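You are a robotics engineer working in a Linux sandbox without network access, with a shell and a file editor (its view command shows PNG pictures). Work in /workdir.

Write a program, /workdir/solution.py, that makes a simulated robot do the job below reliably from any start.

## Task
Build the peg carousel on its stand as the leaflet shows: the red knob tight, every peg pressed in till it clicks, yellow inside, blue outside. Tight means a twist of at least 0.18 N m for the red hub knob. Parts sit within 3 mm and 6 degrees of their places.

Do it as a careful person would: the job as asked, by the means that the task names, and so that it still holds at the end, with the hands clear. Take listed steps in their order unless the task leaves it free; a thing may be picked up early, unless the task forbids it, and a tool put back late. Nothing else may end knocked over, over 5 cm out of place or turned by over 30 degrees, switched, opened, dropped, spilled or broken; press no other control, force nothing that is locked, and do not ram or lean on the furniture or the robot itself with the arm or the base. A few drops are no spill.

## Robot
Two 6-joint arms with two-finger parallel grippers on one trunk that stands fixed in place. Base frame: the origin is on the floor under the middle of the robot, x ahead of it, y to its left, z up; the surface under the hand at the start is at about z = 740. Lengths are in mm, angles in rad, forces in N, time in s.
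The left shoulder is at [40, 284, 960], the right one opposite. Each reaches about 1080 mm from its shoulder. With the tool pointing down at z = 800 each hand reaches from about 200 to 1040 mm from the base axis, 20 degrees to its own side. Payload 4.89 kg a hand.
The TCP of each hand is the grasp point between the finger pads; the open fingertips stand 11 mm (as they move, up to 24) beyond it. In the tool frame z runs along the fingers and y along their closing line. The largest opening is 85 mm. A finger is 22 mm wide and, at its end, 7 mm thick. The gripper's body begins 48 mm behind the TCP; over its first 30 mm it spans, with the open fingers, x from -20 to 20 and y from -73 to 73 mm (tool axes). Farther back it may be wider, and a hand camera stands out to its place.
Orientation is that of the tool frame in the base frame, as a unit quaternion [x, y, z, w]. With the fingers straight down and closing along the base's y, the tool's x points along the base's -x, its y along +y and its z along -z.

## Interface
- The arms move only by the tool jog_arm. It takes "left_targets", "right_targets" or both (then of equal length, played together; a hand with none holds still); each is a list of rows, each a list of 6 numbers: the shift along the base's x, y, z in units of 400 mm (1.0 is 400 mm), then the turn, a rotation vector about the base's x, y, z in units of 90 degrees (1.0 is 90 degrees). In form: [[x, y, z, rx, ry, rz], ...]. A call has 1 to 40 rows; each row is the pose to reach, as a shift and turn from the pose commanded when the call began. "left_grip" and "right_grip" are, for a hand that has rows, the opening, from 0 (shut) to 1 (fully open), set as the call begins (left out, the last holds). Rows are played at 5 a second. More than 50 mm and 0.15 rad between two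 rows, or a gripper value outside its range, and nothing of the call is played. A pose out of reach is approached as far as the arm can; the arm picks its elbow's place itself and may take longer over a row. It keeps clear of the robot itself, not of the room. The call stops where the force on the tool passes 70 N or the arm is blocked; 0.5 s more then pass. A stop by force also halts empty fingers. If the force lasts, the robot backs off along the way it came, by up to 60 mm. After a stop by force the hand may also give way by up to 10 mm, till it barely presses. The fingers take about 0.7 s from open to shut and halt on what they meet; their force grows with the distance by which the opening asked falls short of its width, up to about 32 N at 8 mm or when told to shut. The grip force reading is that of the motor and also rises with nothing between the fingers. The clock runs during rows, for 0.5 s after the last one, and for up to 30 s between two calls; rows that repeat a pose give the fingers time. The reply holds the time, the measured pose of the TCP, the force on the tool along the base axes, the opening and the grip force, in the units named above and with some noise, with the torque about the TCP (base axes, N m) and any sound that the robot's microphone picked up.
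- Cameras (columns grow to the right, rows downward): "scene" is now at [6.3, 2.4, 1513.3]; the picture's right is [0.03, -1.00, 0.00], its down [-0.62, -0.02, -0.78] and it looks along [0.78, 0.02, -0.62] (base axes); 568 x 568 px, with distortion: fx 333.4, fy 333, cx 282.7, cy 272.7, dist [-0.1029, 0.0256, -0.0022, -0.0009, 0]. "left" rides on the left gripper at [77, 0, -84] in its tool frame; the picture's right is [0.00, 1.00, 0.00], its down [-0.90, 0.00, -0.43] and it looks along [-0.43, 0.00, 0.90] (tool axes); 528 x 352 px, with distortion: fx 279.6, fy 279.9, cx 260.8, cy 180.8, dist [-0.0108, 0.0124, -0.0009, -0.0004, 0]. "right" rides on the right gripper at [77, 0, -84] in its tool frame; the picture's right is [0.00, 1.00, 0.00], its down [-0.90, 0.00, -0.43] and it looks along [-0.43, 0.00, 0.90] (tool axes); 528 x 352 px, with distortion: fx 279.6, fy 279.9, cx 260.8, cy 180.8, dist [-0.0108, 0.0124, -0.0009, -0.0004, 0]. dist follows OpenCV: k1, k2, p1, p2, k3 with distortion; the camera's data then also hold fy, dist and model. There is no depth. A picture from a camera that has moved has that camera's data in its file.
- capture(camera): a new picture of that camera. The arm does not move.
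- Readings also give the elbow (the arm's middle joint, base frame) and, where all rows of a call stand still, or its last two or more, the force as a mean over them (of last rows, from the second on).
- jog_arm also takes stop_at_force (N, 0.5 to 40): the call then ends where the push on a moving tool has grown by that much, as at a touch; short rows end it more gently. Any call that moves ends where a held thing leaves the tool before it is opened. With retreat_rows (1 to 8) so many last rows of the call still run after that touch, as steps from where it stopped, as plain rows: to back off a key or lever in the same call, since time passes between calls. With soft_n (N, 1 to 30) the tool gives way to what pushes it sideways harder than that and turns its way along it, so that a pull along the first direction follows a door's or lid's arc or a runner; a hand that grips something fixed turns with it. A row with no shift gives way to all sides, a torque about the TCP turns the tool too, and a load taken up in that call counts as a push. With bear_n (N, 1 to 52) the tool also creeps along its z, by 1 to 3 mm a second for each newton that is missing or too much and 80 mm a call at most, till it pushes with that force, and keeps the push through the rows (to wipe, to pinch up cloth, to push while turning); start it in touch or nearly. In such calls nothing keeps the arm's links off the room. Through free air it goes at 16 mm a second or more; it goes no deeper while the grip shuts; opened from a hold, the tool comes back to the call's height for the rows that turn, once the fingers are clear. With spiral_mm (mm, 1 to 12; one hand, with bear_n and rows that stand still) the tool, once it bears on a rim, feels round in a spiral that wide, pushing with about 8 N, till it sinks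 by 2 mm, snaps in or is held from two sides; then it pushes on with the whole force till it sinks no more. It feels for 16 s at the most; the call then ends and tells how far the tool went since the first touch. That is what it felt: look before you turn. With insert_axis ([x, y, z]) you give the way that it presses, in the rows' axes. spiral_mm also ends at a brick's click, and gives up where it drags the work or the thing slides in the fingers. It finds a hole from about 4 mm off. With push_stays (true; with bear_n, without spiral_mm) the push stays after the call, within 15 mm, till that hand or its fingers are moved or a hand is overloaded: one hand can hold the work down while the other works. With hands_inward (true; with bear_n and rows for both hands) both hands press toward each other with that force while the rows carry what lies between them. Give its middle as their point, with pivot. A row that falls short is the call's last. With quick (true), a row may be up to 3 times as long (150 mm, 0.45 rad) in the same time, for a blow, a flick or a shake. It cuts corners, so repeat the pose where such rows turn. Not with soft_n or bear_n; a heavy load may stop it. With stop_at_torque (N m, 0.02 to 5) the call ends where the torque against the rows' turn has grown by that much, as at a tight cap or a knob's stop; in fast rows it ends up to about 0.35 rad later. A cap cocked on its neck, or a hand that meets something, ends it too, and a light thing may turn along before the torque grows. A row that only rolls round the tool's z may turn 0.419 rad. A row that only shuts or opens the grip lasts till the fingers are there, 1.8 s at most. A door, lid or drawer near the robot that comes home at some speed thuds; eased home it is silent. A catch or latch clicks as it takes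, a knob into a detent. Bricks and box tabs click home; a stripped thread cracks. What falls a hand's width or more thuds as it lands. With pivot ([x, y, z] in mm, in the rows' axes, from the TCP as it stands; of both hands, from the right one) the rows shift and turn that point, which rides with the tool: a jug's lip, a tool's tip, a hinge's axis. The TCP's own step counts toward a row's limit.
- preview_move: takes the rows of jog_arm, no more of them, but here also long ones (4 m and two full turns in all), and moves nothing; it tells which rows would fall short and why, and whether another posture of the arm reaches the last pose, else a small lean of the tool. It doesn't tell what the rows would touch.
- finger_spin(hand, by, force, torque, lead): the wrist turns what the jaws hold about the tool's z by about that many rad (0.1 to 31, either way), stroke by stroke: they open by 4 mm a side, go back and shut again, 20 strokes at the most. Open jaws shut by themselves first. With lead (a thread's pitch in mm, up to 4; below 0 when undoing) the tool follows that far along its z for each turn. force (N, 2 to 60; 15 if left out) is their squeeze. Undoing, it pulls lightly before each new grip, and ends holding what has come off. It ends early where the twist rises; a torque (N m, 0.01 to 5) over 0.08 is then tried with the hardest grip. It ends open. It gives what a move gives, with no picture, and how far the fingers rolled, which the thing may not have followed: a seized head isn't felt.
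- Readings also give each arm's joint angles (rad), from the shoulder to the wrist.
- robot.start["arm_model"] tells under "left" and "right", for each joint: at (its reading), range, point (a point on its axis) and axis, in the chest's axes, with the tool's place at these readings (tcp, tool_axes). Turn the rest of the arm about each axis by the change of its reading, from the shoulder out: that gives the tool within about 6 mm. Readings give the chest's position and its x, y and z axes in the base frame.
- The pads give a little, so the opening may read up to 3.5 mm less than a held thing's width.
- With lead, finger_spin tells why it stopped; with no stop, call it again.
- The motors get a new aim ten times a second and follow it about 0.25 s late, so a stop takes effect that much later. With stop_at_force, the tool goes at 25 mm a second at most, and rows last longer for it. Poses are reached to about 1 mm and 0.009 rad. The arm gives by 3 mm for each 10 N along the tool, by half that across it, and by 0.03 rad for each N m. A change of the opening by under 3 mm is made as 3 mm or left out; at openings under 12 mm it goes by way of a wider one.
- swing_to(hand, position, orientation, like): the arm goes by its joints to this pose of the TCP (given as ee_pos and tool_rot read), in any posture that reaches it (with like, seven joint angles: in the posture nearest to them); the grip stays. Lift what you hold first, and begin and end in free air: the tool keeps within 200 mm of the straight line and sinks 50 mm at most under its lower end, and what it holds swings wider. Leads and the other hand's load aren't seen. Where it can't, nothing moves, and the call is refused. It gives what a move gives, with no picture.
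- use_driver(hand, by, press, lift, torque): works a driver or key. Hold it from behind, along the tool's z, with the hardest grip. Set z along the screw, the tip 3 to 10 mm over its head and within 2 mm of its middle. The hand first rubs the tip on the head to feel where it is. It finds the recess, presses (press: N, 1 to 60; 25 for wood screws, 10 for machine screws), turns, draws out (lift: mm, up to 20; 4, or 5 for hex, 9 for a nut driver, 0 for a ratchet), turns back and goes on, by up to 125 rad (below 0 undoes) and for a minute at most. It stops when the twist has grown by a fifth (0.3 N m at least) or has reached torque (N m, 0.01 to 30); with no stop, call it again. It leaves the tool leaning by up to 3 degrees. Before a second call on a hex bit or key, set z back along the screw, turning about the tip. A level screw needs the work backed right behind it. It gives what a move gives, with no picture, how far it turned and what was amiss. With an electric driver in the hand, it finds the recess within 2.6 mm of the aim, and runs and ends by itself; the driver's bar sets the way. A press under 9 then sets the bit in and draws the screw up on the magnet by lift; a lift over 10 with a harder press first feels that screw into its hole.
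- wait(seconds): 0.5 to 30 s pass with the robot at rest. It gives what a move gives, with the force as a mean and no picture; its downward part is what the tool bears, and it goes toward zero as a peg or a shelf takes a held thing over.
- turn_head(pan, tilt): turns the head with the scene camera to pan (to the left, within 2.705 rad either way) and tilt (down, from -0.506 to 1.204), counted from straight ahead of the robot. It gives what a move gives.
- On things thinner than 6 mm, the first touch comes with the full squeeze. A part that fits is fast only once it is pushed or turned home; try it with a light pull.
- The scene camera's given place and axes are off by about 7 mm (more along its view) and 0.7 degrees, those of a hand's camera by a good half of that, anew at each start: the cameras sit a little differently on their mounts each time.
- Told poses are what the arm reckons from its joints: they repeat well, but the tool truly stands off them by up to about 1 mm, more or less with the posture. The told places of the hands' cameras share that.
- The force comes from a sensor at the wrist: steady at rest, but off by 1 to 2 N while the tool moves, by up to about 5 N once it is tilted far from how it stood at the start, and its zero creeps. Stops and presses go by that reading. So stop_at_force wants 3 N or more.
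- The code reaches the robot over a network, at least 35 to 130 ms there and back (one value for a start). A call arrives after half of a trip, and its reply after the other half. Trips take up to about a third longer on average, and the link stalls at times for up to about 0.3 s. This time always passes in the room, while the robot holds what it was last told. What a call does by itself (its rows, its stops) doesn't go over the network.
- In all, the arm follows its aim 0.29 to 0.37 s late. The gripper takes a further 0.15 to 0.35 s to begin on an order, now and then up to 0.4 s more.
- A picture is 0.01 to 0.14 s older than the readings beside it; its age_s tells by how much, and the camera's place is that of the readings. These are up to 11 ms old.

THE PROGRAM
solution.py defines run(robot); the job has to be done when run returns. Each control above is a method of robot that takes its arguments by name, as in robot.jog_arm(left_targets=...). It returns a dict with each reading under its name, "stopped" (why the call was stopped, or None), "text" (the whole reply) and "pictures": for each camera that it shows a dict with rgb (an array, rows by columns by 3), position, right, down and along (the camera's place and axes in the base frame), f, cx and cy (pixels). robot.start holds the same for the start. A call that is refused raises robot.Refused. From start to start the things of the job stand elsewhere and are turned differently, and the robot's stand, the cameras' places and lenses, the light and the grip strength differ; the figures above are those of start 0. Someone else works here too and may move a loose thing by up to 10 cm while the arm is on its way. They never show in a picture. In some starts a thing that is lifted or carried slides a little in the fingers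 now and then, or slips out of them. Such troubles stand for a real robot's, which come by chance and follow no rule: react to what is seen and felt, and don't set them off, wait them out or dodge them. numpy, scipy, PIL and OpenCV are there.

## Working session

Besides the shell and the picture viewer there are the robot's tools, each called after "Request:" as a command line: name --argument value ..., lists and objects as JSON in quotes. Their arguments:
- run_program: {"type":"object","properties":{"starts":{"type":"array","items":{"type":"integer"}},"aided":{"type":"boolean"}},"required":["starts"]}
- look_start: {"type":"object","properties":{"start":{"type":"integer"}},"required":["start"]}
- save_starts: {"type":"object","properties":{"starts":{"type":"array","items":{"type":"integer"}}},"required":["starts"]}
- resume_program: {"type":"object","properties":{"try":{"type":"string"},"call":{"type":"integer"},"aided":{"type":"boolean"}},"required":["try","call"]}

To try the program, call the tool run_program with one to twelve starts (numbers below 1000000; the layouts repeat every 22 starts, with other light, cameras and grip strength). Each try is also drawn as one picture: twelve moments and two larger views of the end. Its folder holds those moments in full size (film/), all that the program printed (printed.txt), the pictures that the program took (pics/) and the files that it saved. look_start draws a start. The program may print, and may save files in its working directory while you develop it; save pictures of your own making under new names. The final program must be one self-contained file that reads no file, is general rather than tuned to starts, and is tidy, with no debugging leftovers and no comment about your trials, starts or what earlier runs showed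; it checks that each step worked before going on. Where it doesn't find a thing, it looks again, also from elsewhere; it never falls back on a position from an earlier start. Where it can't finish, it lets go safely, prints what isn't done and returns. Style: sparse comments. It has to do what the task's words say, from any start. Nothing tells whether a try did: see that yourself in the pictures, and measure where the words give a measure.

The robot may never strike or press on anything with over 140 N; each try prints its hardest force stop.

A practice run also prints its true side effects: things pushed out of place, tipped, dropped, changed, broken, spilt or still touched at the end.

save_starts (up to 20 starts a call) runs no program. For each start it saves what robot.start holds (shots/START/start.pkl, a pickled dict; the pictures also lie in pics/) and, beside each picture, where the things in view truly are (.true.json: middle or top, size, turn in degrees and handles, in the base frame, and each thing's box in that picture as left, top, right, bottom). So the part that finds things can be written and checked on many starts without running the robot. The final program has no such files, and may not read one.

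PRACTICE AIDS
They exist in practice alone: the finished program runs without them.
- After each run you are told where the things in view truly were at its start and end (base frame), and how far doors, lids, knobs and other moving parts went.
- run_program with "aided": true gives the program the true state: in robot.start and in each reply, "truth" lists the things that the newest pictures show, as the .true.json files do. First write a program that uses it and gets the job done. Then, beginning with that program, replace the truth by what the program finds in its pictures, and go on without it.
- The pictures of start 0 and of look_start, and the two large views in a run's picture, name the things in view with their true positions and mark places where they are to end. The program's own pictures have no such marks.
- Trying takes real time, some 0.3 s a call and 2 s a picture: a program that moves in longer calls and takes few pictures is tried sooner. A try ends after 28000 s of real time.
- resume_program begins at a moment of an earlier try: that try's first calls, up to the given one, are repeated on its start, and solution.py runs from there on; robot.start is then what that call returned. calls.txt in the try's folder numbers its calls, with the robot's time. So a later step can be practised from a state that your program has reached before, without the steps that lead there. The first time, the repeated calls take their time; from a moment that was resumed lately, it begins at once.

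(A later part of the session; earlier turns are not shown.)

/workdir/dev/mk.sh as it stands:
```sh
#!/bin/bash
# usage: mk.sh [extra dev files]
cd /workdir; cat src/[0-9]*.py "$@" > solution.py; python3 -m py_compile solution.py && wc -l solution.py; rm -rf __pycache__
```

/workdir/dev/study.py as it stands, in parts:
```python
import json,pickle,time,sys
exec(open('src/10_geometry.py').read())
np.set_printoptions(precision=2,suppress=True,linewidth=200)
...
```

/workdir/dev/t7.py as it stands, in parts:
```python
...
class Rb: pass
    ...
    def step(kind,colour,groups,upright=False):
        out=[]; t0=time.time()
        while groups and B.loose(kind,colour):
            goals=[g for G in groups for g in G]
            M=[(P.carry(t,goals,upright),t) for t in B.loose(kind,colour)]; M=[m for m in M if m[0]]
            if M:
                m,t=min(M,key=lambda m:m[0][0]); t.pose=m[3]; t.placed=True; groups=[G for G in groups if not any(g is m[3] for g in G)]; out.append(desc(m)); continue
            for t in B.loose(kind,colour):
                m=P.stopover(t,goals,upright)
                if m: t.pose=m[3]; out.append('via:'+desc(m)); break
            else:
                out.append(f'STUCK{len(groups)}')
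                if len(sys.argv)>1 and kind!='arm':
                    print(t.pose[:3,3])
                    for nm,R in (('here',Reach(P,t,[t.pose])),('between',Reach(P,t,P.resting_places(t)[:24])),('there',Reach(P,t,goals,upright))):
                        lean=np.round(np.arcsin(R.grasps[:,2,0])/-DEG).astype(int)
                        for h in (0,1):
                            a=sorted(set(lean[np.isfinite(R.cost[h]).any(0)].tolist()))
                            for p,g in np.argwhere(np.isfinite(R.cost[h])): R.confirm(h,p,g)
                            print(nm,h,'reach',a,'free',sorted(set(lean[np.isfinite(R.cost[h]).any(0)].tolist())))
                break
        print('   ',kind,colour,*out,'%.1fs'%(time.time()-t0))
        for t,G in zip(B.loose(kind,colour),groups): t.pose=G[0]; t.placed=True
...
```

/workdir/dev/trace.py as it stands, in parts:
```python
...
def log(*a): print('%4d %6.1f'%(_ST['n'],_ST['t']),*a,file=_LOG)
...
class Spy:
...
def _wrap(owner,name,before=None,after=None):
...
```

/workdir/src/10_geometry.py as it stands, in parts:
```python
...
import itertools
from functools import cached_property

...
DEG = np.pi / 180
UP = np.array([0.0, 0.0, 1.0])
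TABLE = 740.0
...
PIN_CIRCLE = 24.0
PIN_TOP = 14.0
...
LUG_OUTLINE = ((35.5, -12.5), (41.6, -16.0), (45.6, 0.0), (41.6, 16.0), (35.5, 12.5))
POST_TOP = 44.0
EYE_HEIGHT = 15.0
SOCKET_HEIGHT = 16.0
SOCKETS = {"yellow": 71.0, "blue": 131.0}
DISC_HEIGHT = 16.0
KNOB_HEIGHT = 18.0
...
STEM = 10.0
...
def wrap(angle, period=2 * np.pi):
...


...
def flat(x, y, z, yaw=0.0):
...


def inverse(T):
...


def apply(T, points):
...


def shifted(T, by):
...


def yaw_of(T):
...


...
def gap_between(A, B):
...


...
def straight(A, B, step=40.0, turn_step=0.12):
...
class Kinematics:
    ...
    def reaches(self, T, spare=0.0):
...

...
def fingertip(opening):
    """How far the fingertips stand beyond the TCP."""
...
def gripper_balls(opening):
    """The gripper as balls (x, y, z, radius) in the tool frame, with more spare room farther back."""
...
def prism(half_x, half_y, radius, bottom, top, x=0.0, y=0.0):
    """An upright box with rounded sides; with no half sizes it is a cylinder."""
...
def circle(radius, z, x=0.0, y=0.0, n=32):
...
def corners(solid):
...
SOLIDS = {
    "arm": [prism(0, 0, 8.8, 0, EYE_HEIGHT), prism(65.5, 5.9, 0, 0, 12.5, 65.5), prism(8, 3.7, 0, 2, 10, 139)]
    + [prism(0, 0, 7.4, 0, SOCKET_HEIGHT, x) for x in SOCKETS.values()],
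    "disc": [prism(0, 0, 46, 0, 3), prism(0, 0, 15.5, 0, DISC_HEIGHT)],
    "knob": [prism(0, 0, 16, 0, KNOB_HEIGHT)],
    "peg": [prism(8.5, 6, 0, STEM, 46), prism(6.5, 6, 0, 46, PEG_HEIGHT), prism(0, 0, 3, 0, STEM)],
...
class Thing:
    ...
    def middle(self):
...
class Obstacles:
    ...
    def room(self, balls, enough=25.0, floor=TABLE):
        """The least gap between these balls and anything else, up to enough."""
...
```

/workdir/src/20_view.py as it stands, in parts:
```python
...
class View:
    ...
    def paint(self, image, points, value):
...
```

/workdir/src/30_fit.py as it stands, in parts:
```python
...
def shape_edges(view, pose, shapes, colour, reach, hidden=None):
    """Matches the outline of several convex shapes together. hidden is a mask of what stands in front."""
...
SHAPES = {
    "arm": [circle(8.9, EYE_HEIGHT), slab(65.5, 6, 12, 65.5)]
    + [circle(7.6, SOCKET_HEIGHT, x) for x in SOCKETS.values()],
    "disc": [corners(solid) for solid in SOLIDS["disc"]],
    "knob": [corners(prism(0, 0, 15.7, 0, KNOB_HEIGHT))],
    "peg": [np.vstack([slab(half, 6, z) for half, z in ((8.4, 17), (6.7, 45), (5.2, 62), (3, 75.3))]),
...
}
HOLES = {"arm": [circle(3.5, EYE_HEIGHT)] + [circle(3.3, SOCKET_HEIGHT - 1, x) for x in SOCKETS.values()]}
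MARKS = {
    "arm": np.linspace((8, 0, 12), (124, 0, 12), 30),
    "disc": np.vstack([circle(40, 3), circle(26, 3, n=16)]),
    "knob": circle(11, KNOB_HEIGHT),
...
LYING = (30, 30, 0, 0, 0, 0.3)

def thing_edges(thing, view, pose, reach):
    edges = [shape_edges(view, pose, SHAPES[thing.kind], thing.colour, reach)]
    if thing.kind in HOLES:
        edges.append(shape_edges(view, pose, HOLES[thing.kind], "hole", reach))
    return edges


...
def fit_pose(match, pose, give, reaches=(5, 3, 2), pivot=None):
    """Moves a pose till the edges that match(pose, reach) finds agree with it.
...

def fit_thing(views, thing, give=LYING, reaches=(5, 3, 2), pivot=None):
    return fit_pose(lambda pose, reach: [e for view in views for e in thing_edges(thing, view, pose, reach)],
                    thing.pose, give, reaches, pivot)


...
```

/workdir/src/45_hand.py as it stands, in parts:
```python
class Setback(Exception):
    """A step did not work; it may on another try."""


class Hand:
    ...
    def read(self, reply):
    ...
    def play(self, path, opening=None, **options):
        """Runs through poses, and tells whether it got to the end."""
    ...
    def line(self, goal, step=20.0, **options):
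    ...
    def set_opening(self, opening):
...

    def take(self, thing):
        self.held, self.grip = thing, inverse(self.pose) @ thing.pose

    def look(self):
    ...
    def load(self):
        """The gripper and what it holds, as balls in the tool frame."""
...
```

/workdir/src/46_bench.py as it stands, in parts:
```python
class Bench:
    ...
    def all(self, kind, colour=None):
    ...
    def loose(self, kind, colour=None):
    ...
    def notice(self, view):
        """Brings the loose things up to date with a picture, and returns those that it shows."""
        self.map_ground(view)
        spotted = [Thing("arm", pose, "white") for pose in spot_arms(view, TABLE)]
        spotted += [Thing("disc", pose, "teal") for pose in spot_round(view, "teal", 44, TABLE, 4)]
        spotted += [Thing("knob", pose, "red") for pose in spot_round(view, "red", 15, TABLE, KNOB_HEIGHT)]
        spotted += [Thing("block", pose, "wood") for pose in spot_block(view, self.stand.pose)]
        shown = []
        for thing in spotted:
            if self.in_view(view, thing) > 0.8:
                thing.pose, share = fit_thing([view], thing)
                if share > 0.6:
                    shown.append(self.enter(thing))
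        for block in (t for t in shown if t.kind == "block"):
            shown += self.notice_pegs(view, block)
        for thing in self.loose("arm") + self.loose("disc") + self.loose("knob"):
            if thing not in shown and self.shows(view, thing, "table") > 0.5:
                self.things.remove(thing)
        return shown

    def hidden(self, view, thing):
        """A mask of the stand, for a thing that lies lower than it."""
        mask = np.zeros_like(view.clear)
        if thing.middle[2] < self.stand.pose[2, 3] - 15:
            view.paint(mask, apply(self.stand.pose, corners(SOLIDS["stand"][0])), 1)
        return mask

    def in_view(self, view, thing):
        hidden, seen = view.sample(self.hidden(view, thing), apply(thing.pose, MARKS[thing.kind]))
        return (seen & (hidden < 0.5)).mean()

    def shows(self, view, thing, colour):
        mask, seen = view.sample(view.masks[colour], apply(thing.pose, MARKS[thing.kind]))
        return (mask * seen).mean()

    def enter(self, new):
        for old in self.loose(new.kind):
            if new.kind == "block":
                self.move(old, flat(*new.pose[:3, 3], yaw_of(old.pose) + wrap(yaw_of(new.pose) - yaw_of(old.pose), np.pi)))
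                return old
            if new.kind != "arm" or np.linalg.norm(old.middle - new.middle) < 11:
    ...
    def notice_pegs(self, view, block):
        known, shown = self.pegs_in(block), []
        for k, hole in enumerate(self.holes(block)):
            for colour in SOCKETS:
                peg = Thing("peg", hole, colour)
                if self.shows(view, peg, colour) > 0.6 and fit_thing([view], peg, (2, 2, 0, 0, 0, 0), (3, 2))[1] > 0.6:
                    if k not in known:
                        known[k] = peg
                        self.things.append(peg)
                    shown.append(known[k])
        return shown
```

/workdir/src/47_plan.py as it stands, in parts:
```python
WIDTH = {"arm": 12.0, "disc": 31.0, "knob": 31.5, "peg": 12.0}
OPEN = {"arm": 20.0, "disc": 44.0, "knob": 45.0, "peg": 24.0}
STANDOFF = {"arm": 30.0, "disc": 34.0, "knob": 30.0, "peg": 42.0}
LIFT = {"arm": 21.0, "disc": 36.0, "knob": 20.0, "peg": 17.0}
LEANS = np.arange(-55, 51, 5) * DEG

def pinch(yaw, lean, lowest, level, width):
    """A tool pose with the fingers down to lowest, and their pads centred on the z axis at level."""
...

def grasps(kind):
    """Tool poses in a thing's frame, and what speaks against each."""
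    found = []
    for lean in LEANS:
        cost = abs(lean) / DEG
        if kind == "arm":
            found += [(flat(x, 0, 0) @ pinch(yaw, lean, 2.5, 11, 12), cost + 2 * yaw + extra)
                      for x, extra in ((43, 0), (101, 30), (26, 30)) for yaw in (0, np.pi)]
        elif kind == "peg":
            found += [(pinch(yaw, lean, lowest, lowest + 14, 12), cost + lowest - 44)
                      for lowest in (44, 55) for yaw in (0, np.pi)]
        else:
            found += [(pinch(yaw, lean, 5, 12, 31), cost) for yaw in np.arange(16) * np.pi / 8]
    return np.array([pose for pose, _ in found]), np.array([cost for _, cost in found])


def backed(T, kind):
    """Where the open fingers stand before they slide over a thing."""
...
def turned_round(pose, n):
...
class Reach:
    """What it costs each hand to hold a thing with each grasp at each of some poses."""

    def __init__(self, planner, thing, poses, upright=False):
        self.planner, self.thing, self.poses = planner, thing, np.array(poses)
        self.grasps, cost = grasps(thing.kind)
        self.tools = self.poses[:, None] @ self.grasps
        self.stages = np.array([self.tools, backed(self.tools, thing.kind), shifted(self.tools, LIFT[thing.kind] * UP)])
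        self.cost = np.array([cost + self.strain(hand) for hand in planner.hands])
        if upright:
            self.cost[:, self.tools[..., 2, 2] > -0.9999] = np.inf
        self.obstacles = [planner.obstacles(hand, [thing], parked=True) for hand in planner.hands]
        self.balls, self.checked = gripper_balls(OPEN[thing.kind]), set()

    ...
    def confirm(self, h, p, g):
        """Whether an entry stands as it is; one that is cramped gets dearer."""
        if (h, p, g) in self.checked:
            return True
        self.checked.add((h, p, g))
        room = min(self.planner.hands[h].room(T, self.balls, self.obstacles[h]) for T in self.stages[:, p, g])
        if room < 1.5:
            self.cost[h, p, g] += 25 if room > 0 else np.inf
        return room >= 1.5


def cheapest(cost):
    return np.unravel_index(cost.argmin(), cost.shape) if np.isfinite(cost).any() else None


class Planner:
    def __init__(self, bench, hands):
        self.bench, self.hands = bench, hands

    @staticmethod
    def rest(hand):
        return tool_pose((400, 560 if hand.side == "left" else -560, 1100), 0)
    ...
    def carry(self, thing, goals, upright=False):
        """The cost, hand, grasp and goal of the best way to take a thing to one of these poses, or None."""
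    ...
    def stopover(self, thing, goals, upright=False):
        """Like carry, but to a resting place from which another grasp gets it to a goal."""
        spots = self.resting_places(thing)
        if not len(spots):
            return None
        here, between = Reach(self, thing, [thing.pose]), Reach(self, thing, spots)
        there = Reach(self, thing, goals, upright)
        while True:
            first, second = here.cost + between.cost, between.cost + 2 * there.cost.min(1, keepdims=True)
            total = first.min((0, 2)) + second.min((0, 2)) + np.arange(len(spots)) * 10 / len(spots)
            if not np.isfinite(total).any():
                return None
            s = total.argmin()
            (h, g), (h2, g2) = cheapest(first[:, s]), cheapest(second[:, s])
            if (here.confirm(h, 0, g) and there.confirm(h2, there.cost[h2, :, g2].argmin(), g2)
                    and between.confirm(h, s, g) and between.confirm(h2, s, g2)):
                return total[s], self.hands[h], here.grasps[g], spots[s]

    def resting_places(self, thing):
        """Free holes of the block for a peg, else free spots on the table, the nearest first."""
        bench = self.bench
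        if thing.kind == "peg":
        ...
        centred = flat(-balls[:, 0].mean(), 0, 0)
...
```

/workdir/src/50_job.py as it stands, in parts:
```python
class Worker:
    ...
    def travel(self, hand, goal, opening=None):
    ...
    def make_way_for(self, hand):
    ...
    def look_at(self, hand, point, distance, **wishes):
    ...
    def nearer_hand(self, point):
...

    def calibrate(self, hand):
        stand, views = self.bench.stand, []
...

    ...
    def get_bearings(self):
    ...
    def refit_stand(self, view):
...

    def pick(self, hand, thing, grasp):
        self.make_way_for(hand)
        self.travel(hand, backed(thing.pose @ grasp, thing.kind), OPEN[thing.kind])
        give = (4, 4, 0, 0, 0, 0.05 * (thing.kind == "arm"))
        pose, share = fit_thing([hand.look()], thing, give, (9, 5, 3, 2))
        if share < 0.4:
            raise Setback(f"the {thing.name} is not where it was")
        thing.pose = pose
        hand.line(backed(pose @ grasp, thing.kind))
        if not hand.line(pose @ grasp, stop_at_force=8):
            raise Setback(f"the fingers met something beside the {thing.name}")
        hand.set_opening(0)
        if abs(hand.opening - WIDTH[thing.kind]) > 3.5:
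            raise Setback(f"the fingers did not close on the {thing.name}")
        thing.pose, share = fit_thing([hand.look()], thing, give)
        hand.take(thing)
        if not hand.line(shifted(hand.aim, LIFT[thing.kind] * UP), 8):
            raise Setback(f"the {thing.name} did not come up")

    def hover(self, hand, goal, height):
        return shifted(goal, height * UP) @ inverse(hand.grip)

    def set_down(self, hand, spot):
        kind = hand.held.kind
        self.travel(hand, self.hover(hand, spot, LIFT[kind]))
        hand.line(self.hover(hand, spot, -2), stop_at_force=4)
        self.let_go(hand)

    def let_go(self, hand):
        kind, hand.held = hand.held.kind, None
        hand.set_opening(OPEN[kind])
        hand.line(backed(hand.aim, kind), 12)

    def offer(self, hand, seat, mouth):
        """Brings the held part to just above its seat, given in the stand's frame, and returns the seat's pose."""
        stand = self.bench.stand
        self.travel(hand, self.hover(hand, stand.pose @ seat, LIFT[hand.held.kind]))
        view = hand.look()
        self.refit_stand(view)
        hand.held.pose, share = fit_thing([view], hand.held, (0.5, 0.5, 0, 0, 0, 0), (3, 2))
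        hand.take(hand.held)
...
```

```bash
cd /workdir && python3 - <<'E'
def sub(f,*pairs):
    s=open(f).read()
    for a,b in zip(pairs[::2],pairs[1::2]):
        assert a in s,(f,a); s=s.replace(a,b)
    open(f,'w').write(s)
open('dev/sub.py','w').write('''def sub(f,*pairs):
    f='/workdir/'+f; s=open(f).read()
    for a,b in zip(pairs[::2],pairs[1::2]):
        assert a in s,(f,a); s=s.replace(a,b)
    open(f,'w').write(s)
def between(f,a,b,new):
    f='/workdir/'+f; s=open(f).read(); i=s.index(a); j=s.index(b,i) if b else len(s); open(f,'w').write(s[:i]+new+s[j:])
''')
exec(open('dev/sub.py').read())
sub('src/10_geometry.py','POST_TOP = 44.0','POST_TOP = 45.0\nARM_SEAT, DISC_SEAT, KNOB_SEAT = 0.8, 17.0, 33.0')
sub('src/30_fit.py','prism(0, 0, 15.7, 0, KNOB_HEIGHT)','prism(0, 0, 15.6, 6.3, KNOB_HEIGHT)',
'''def thing_edges(thing, view, pose, reach):
    edges = [shape_edges(view, pose, SHAPES[thing.kind], thing.colour, reach)]''','''def thing_edges(thing, view, pose, reach, hidden):
    edges = [shape_edges(view, pose, SHAPES[thing.kind], thing.colour, reach, hidden)]''',
'"hole", reach))','"hole", reach, hidden))',
'''HOLES = {"arm": [circle(3.5, EYE_HEIGHT)] + [circle(3.3, SOCKET_HEIGHT - 1, x) for x in SOCKETS.values()]}''','''HOLES = {
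    "arm": [circle(3.5, EYE_HEIGHT)] + [circle(3.3, SOCKET_HEIGHT - 1, x) for x in SOCKETS.values()],
    "disc": [circle(4.7, DISC_HEIGHT)],
}''')
between('src/30_fit.py','def fit_thing','def calibrate','')
between('src/46_bench.py','    def hidden(','    def in_view','''    def hidden(self, view, thing):
        """A mask of what may stand between the camera and a thing."""
        mask = np.zeros_like(view.clear)
        for other in self.things:
            if other is thing or other.kind in ("leaflet", "block"):
                continue
            if other.kind == thing.kind == "peg":
                in_front = np.linalg.norm((other.middle - view.eye)[:2]) < np.linalg.norm((thing.middle - view.eye)[:2]) - 8
            else:
                in_front = other.middle[2] > thing.middle[2] + 6
            if in_front and (other.middle - view.eye) @ view.pose[:3, 2] > 20:
                for shape in SHAPES.get(other.kind, [corners(SOLIDS["stand"][0])]):
                    view.paint(mask, apply(other.pose, shape), 1)
        return cv2.dilate(mask, np.ones((3, 3), np.uint8))

    def fit(self, view, thing, give=LYING, reaches=(5, 3, 2), pivot=None):
        hidden = self.hidden(view, thing)
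        return fit_pose(lambda pose, reach: thing_edges(thing, view, pose, reach, hidden), thing.pose, give, reaches, pivot)

''')
sub('src/46_bench.py','fit_thing([view], thing)','self.fit(view, thing)','fit_thing([view], peg,','self.fit(view, peg,')
sub('src/47_plan.py','np.arange(16) * np.pi / 8','np.arange(32) * np.pi / 16',
'''    def __init__(self, planner, thing, poses, upright=False):
        self.planner, self.thing, self.poses = planner, thing, np.array(poses)
        self.grasps, cost = grasps(thing.kind)
''','''    def __init__(self, planner, thing, poses, upright=False, among=slice(None)):
        self.planner, self.thing, self.poses = planner, thing, np.array(poses)
        self.grasps, cost = (values[among] for values in grasps(thing.kind))
''','def grasps(kind):','@cache\ndef grasps(kind):',
'''        spots = self.resting_places(thing)
        if not len(spots):
            return None
        here, between = Reach(self, thing, [thing.pose]), Reach(self, thing, spots)
        there = Reach(self, thing, goals, upright)
''','''        taking, giving = Reach(self, thing, [thing.pose]).best_grasps(), Reach(self, thing, goals, upright).best_grasps()
        spots = self.resting_places(thing) if taking and giving else []
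        if not spots:
            return None
        among = sorted(taking | giving)
        here, between = Reach(self, thing, [thing.pose], among=among), Reach(self, thing, spots, among=among)
        there = Reach(self, thing, goals, upright, among)
''',
'''        return room >= 1.5
''','''        return room >= 1.5

    def best_grasps(self, count=10):
        best = set()
        for h, cost in enumerate(self.cost):
            order = np.argwhere(np.isfinite(cost))[np.argsort(cost[np.isfinite(cost)])]
            found = set()
            for p, g in order:
                if len(found) < count and g not in found and (self.confirm(h, p, g) or np.isfinite(cost[p, g])):
                    found.add(g)
            best |= found
        return best
''',
'''    def resting_places(''','''    def drag(self, thing):
        """A hand, and the poses between which its shut fingers draw a thing nearer, or None."""
        options = []
        for hand, handle, swerve in itertools.product(self.hands, HANDLES[thing.kind], (0, 0.5, -0.5, 1.0, -1.0)):
            point = apply(thing.pose, handle)
            out = np.arctan2(*(point - hand.kin.shoulder)[1::-1])
            pull = -75 * np.array([np.cos(out + swerve), np.sin(out + swerve), 0])
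            for yaw, lean in itertools.product(np.arange(-165, 166, 15) * DEG, LEANS):
                start = shifted(pinch(out + yaw, lean, 0, 0.01, 0), point - 0.03 * pull)
                cost = abs(lean) + abs(swerve) + abs(np.sin(yaw))
                options.append((cost, self.hands.index(hand), start, shifted(start, pull)))
        for h, hand in enumerate(self.hands):
            within = hand.kin.reaches(shifted(np.array([o[2] for o in options]), 15 * UP), 0.05)
            options = [o for o, ok in zip(options, within) if ok or o[1] != h]
        balls, obstacles = gripper_balls(0), [self.obstacles(hand, [thing], parked=True) for hand in self.hands]
        for _, h, start, end in sorted(options, key=lambda o: o[0]):
            if all(self.hands[h].room(shifted(T, -3 * UP), balls, obstacles[h]) > -0.5 for T in [start, *straight(start, end, 15)]):
                return self.hands[h], start, end
        return None

    def resting_places(''',
'LEANS = np','HANDLES = {"arm": [(18, 0, 12), (114, 0, 12)], "disc": circle(36, 3, n=8), "knob": [(0, 0, KNOB_HEIGHT)], "peg": []}\nLEANS = np',
'"knob": 20.0, "peg": 17.0}','"knob": 21.0, "peg": 17.0}')
sub('src/10_geometry.py','import cached_property','import cache, cached_property')
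between('src/50_job.py','    def pick(',None,'''    def pick(self, hand, thing, grasp):
        self.make_way_for(hand)
        self.travel(hand, backed(thing.pose @ grasp, thing.kind), OPEN[thing.kind])
        give = (4, 4, 0, 0, 0, 0.05 * (thing.kind == "arm"))
        view = hand.look()
        pose, share = self.bench.fit(view, thing, give, (9, 5, 3, 2))
        if share < 0.5:
            raise Setback(f"the {thing.name} is not where it was", thing.middle)
        thing.pose = pose
        hand.line(backed(pose @ grasp, thing.kind))
        if not hand.line(pose @ grasp, stop_at_force=8):
            raise Setback(f"the fingers met something beside the {thing.name}", thing.middle)
        hand.set_opening(0)
        if abs(hand.opening - WIDTH[thing.kind]) > 3.5:
            raise Setback(f"the fingers did not close on the {thing.name}", thing.middle)
        thing.pose, _ = self.bench.fit(hand.look(), thing, give)
        hand.take(thing)
        if not hand.line(shifted(hand.aim, LIFT[thing.kind] * UP), 8):
            raise Setback(f"the {thing.name} did not come up", thing.middle)

    def check_grip(self, hand, view):
        """Finds how the held part sits in the fingers now."""
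        part = hand.held
        if hand.opening < WIDTH[part.kind] - 4:
            raise Setback(f"the {part.name} has slipped out", part.middle)
        pose, share = self.bench.fit(view, part, (0.5, 0.5, 0, 0, 0, 0), (3, 2))
        if share < 0.7:
            slid, better = self.bench.fit(view, part, (3, 0.3, 5, 0.005, 0.1, 0.005), (12, 8, 5, 3, 2), inverse(hand.grip))
            pose = slid if better > share + 0.1 else pose
        part.pose = pose
        hand.take(part)

    @staticmethod
    def over(hand, goal, height):
        return shifted(goal, height * UP) @ inverse(hand.grip)

    def lower(self, hand, goal, force=5):
        """Lowers the held part till it touches, and returns how far above the goal that is."""
        hand.line(self.over(hand, goal, -3), stop_at_force=force)
        return hand.held.pose[2, 3] - goal[2, 3]

    def let_go(self, hand):
        kind, hand.held = hand.held.kind, None
        hand.set_opening(OPEN[kind])
        hand.line(backed(hand.aim, kind), 12)

    def set_down(self, hand, spot):
        part = hand.held
        self.travel(hand, self.over(hand, spot, LIFT[part.kind]))
        self.check_grip(hand, hand.look())
        if part.kind == "peg":
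            self.slip_on(hand, spot, STEM, 3)
        else:
            self.lower(hand, spot, 4)
        self.let_go(hand)
        part.pose = spot

    def slip_on(self, hand, goal, mouth, enough):
        """Lowers the held part into or onto something, feeling round if it stops on the rim."""
        hand.line(self.over(hand, goal, mouth + 2))
        if self.lower(hand, goal) > enough:
            hand.play([hand.aim] * 2, bear_n=6, spiral_mm=3, insert_axis=[0, 0, -1])
            if hand.held.pose[2, 3] - goal[2, 3] > enough:
                hand.line(self.over(hand, goal, LIFT[hand.held.kind]), 8)
                raise Setback(f"the {hand.held.name} did not go in")
            hand.ease()

    def drag(self, thing, hand, start, end):
        self.make_way_for(hand)
        self.travel(hand, shifted(start, 15 * UP), 0)
        if not hand.line(shifted(start, -4 * UP), stop_at_force=3):
            press = (hand.pose[2, 3] - start[2, 3] - 2) * UP
            hand.play([shifted(start, press), *straight(shifted(start, press), shifted(end, press), 5)], stop_at_force=25)
        hand.line(shifted(hand.aim, 15 * UP), 8)
        self.look_again(thing.middle + (end - start)[:3, 3] / 2)

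    def look_again(self, point):
        point = np.r_[point[:2], TABLE]
        view = self.look_at(self.nearer_hand(point), point, 300, firm=0.15)
        if view:
            self.bench.notice(view)

    def fetch(self, kind, colour, seats, upright=False):
        """Picks up a loose part with a grasp that suits one of these seats, and returns the hand and that seat."""
        bench, planner = self.bench, self.planner
        for _ in range(6):
            goals, parts = [bench.stand.pose @ seat for seat in seats], bench.loose(kind, colour)
            ways = [(way, part) for part in parts if (way := planner.carry(part, goals, upright))]
            if ways:
                # Pegs next to the stand go first, before the carousel hems them in.
                (_, hand, grasp, goal), part = min(ways, key=lambda w: w[0][0] + (kind == "peg") * min(
                    np.linalg.norm(w[1].middle - bench.stand.middle), 270))
                self.pick(hand, part, grasp)
                return hand, inverse(bench.stand.pose) @ goal
            parts.sort(key=lambda part: np.linalg.norm(part.middle - self.nearer_hand(part.middle).kin.shoulder))
            if not any(self.restage(part, goals, upright) for part in parts) and not any(map(self.draw_nearer, parts)):
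                break
        raise Setback(f"no {colour} {kind} is within reach")

    def restage(self, part, goals, upright):
        way = self.planner.stopover(part, goals, upright)
        if way:
            _, hand, grasp, spot = way
            self.pick(hand, part, grasp)
            self.set_down(hand, spot)
        return bool(way)

    def draw_nearer(self, part):
        way = self.planner.drag(part)
        if way:
            self.drag(part, *way)
        return bool(way)

    def offer(self, hand, seat):
        """Brings the held part over a seat of the stand, and takes a fresh look at both."""
        self.travel(hand, self.over(hand, self.bench.stand.pose @ seat, LIFT[hand.held.kind]))
        view = hand.look()
        self.refit_stand(view)
        self.check_grip(hand, view)
        return view

    def recover(self, near=None):
        for hand in self.hands:
            if hand.held and hand.opening < WIDTH[hand.held.kind] - 4:
                near = hand.held.middle
                self.bench.things.remove(hand.held)
                hand.held = None
            if hand.held:
                spots = self.planner.resting_places(hand.held)
                balls, obstacles = hand.load(), self.planner.obstacles(hand)
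                spot = next(s for s in spots if hand.kin.reaches(self.over(hand, s, 20), 0.1) and hand.room(self.over(hand, s, 20), balls, obstacles) > 4)
                self.set_down(hand, spot)
            elif hand.pose[2, 3] < TABLE + 200:
                hand.set_opening(min(hand.opening + 8, 85))
                hand.line(hand.aim @ flat(0, 0, -30), 10)
        if near is not None:
            self.look_again(near)
''')
sub('src/45_hand.py','''    """A step did not work; it may on another try."""
''','''    """A step did not work, but may on another try. near is a place worth another look."""

    def __init__(self, what, near=None):
        super().__init__(what)
        self.near = near
''','''    def take(self''','''    def ease(self):
        """Takes the load off the tool by asking it to stay where it is."""
        self.line(shifted(self.pose, np.clip(self.force * 0.03, -1, 1)))

    def take(self''')
sub('dev/t7.py','(P.carry(t,goals,upright),t) for t in B.loose(kind,colour)]; M=[m for m in M if m[0]]','(P.carry(t,goals,upright),t) for t in B.loose(kind,colour)]; M=[m for m in M if m[0]]; bias=lambda t:(kind=="peg")*min(np.linalg.norm(t.middle-B.stand.middle),270)','key=lambda m:m[0][0])','key=lambda m:m[0][0]+bias(m[1]))')
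E
cat > src/60_steps.py <<'E'


ARM_SEATS = [pose @ flat(PIN_CIRCLE, 0, ARM_SEAT) for pose in turned_round(np.eye(4), 6)]
KNOB_TORQUE, KNOB_PITCH = 0.3, 1.25


class Job(Worker):
    def persist(self, step, *arguments):
        for tries_left in reversed(range(5)):
            try:
                return step(*arguments)
            except Setback as setback:
                if not tries_left:
                    raise
                self.recover(setback.near)

    def seat_of(self, part):
        return inverse(self.bench.stand.pose) @ part.pose

    def vacant(self, kind, seats):
        taken = [self.seat_of(part) for part in self.bench.all(kind) if part.placed]
        return [seat for seat in seats if all(gap_between(seat, pose)[0] > 10 for pose in taken)]

    def leave(self, hand, goal, give):
        """Lets the held part go, and sees that it stays at its goal."""
        part = hand.held
        self.let_go(hand)
        part.pose = goal
        pose, share = self.bench.fit(hand.look(), part, give)
        if share < 0.5 or gap_between(pose, goal)[0] > 2.5:
            raise Setback(f"the {part.name} does not sit in its place", part.middle)
        part.placed = True

    def fit_arm(self):
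        hand, seat = self.fetch("arm", "white", self.vacant("arm", ARM_SEATS))
        self.offer(hand, seat)
        goal = self.bench.stand.pose @ seat
        self.slip_on(hand, goal, PIN_TOP, 2.5)
        self.leave(hand, goal, (2, 2, 0, 0, 0, 0.03))

    def fit_disc(self):
        hand, seat = self.fetch("disc", "teal", turned_round(flat(0, 0, DISC_SEAT), 16))
        self.offer(hand, seat)
        goal = self.bench.stand.pose @ seat
        self.slip_on(hand, goal, POST_TOP - DISC_SEAT, 2.5)
        self.leave(hand, goal, (2, 2, 0, 0, 0, 0))

    def start_knob(self):
        hand, seat = self.fetch("knob", "red", turned_round(flat(0, 0, KNOB_SEAT), 16), upright=True)
        self.offer(hand, seat)
        self.slip_on(hand, self.bench.stand.pose @ seat, POST_TOP - KNOB_SEAT + 1, 10)
        return hand

    def tighten_knob(self, hand):
        knob, hand.held = self.bench.all("knob")[0], None
        seat = self.bench.stand.pose @ flat(0, 0, KNOB_SEAT)
        for _ in range(8):
            hand.read(self.robot.finger_spin(hand=hand.side, by=12.5, torque=KNOB_TORQUE, lead=KNOB_PITCH))
            hand.aim, tight = hand.pose, "torque asked" in (hand.stopped or "")
            knob.pose = shifted(seat, max(knob.pose[2, 3] - seat[2, 3] - 2, 0) * UP)
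            knob.pose, share = self.bench.fit(hand.look(), knob, (0, 0, 5, 0, 0, 0), (6, 4, 3))
            height = knob.pose[2, 3] - seat[2, 3]
            if tight and height < 2.5:
                hand.line(backed(hand.aim, "knob"), 12)
                knob.pose, knob.placed = seat, True
                return
            place = seat[:3, 3] + (max(height + 2, 4.5) + fingertip(WIDTH["knob"])) * UP
            hand.line(shifted(hand.aim, place - hand.aim[:3, 3]), opening=OPEN["knob"])
        raise Setback("the knob does not get tight")

    def inspect_arms(self):
        stand = self.bench.stand
        hand, arms, yaws = self.nearer_hand(stand.middle), self.bench.all("arm"), {}
        for yaw in (-0.5, 0.5):
            view = self.look_at(hand, stand.middle, 270, yaw=yaw, lean=10 * DEG)
            self.refit_stand(view)
            for arm in arms:
                pose, share = self.bench.fit(view, arm, (0.3, 0.3, 0, 0, 0, 0.05), (9, 5, 3, 2))
                if share > 0.6 and self.bench.in_view(view, arm) > 0.4:
                    arm.pose = pose

    def straighten_arms(self):
        self.inspect_arms()
        for arm in self.bench.all("arm"):
            seat = min(ARM_SEATS, key=lambda seat: gap_between(seat, self.seat_of(arm))[0])
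            print(np.round(wrap(yaw_of(seat) - yaw_of(self.seat_of(arm))) / DEG, 1), end=" ")

    def fit_peg(self, colour):
        socket, arms = flat(SOCKETS[colour], 0, SOCKET_HEIGHT - STEM), self.bench.all("arm")
        seats = [seat for arm in arms for seat in turned_round(self.seat_of(arm) @ socket, 2)]
        hand, seat = self.fetch("peg", colour, self.vacant("peg", seats))
        arm = min(arms, key=lambda arm: gap_between(self.seat_of(arm) @ socket, seat)[0])
        on_arm = inverse(self.seat_of(arm)) @ seat
        pose, share = self.bench.fit(self.offer(hand, seat), arm, (0.3, 0.3, 0, 0, 0, 0.01))
        if share > 0.6:
            arm.pose = pose
        goal, peg = arm.pose @ on_arm, hand.held
        self.slip_on(hand, goal, STEM, 9)
        for _ in range(14):
            hand.line(shifted(hand.aim, -2 * UP))
            if "snap" in hand.text or hand.stopped or hand.force[2] > 50:
                break
        clicked = "snap" in hand.text
        hand.ease()
        self.let_go(hand)
        if not clicked:
            print("NOCLICK")
        peg.pose, peg.placed = goal, True

    def build(self):
        self.get_bearings()
        for _ in ARM_SEATS:
            self.persist(self.fit_arm)
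        self.persist(self.fit_disc)
        self.tighten_knob(self.persist(self.start_knob))
        self.straighten_arms()
        for colour in SOCKETS:
            for _ in ARM_SEATS:
                self.persist(self.fit_peg, colour)
        self.straighten_arms()


def run(robot):
    try:
        Job(robot).build()
        print("done")
    except Setback as setback:
        print("Not finished:", setback)
E
cat > dev/go.py <<'E'
_run=run
for _name in ('drag','recover','tighten_knob','straighten_arms','check_grip','leave'): _wrap(Job,_name,lambda *a,**k:'')
_wrap(Worker,'lower',None,lambda r,*a,**k:'HEIGHT %.1f'%r)
for _name in ('fit_arm','fit_disc','start_knob','fit_peg'): _wrap(Job,_name,lambda *a,**k:'=====')
def run(robot):
    t=time.process_time(); _run(Spy(robot)); log('cpu %.0f'%(time.process_time()-t))
E
python3 dev/t7.py 3 5 7 | cut -c1-200; dev/mk.sh dev/trace.py dev/go.py
```

```text
3 {'arm': 6, 'disc': 1, 'knob': 1, 'block': 1, 'leaflet': 1} 6 5 2.3s
    arm None l0(4) l0(7) l0(10) r0(11) l10(28) STUCK1 0.3s
    disc None r5(15) 0.1s
    knob None via:r10(23) r0(0) 0.3s
    peg yellow r0(1) r0(2) r0(2) l0(6) r10(26) r15(36) 0.2s
    peg blue r0(1) r0(2) r0(2) l10(29) r20(48) 0.2s
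5 {'arm': 6, 'disc': 1, 'knob': 1, 'block': 1, 'leaflet': 1} 5 5 2.1s
    arm None l0(1) l0(2) l0(3) l0(4) l0(6) l0(14) 0.2s
    disc None r-35(87) 0.1s
[1061.21  -82.31  740.  ]
here 0 reach [] free []
here 1 reach [-55, -50, -45, 45, 50] free []
between 0 reach [-55, -50, -45, -40, -35, -30, -25, -20, -15, -10, -5, 0, 5, 10, 15, 20, 25, 30, 35, 40, 45, 50] free [-55, -50, -45, -40, -35, -30, -25, -20, -15, -10, -5, 0, 5, 10, 15, 20, 25, 30, 3
between 1 reach [-55, -50, -45, -40, -35, -30, -25, -20, -15, -10, -5, 0, 5, 10, 15, 20, 25, 30, 35, 40, 45, 50] free [-55, -50, -45, -40, -35, -30, -25, -20, -15, -10, -5, 0, 5, 10, 15, 20, 25, 30, 3
there 0 reach [0] free [0]
there 1 reach [] free []
    knob None STUCK1 45.4s
    peg yellow r0(1) r10(26) l15(37) r25(57) r40(89) 0.2s
    peg blue r0(1) r0(5) r15(37) l25(58) via:r0(17) l0(5) 0.3s
7 {'arm': 6, 'disc': 1, 'knob': 1, 'block': 1, 'leaflet': 1} 6 6 2.2s
    arm None l0(4) l0(4) l0(5) l0(6) l0(10) l40(90) 0.2s
    disc None r15(34) 0.0s
    knob None via:r0(6) l0(0) 0.2s
    peg yellow r0(1) l0(1) l0(2) r0(2) l15(37) r30(67) 0.2s
[ 790.56 -117.26  746.  ]
here 0 reach [-55, -50, -45, -40, -35, -30, -25, -20, -15, -10, -5, 5, 10, 15, 20, 25, 30, 35, 40, 45, 50] free []
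here 1 reach [-55, -50, -45, -40, -35, -30, -25, -20, -15, -10, -5, 0, 5, 10, 15, 20, 25, 30, 35, 40, 45, 50] free []
between 0 reach [-55, -50, -45, -40, -35, -30, -25, -20, -15, -10, -5, 0, 5, 10, 15, 20, 25, 30, 35, 40, 45, 50] free [-55, -50, -45, -40, -35, -30, -25, -20, -15, -10, -5, 0, 5, 10, 15, 20, 25, 30, 3
between 1 reach [-55, -50, -45, -40, -35, -30, -25, -20, -15, -10, -5, 0, 5, 10, 15, 20, 25, 30, 35, 40, 45, 50] free [-55, -50, -45, -40, -35, -30, -25, -20, -15, -10, -5, 0, 5, 10, 15, 20, 25, 30, 3
there 0 reach [30, 35, 40, 45, 50] free [30, 35, 40, 45, 50]
there 1 reach [-55, -50, -45, 45, 50] free [-55, -50, -45, 45, 50]
    peg blue r0(1) r0(2) r0(2) l5(15) l25(58) STUCK1 6.5s
1456 solution.py
```

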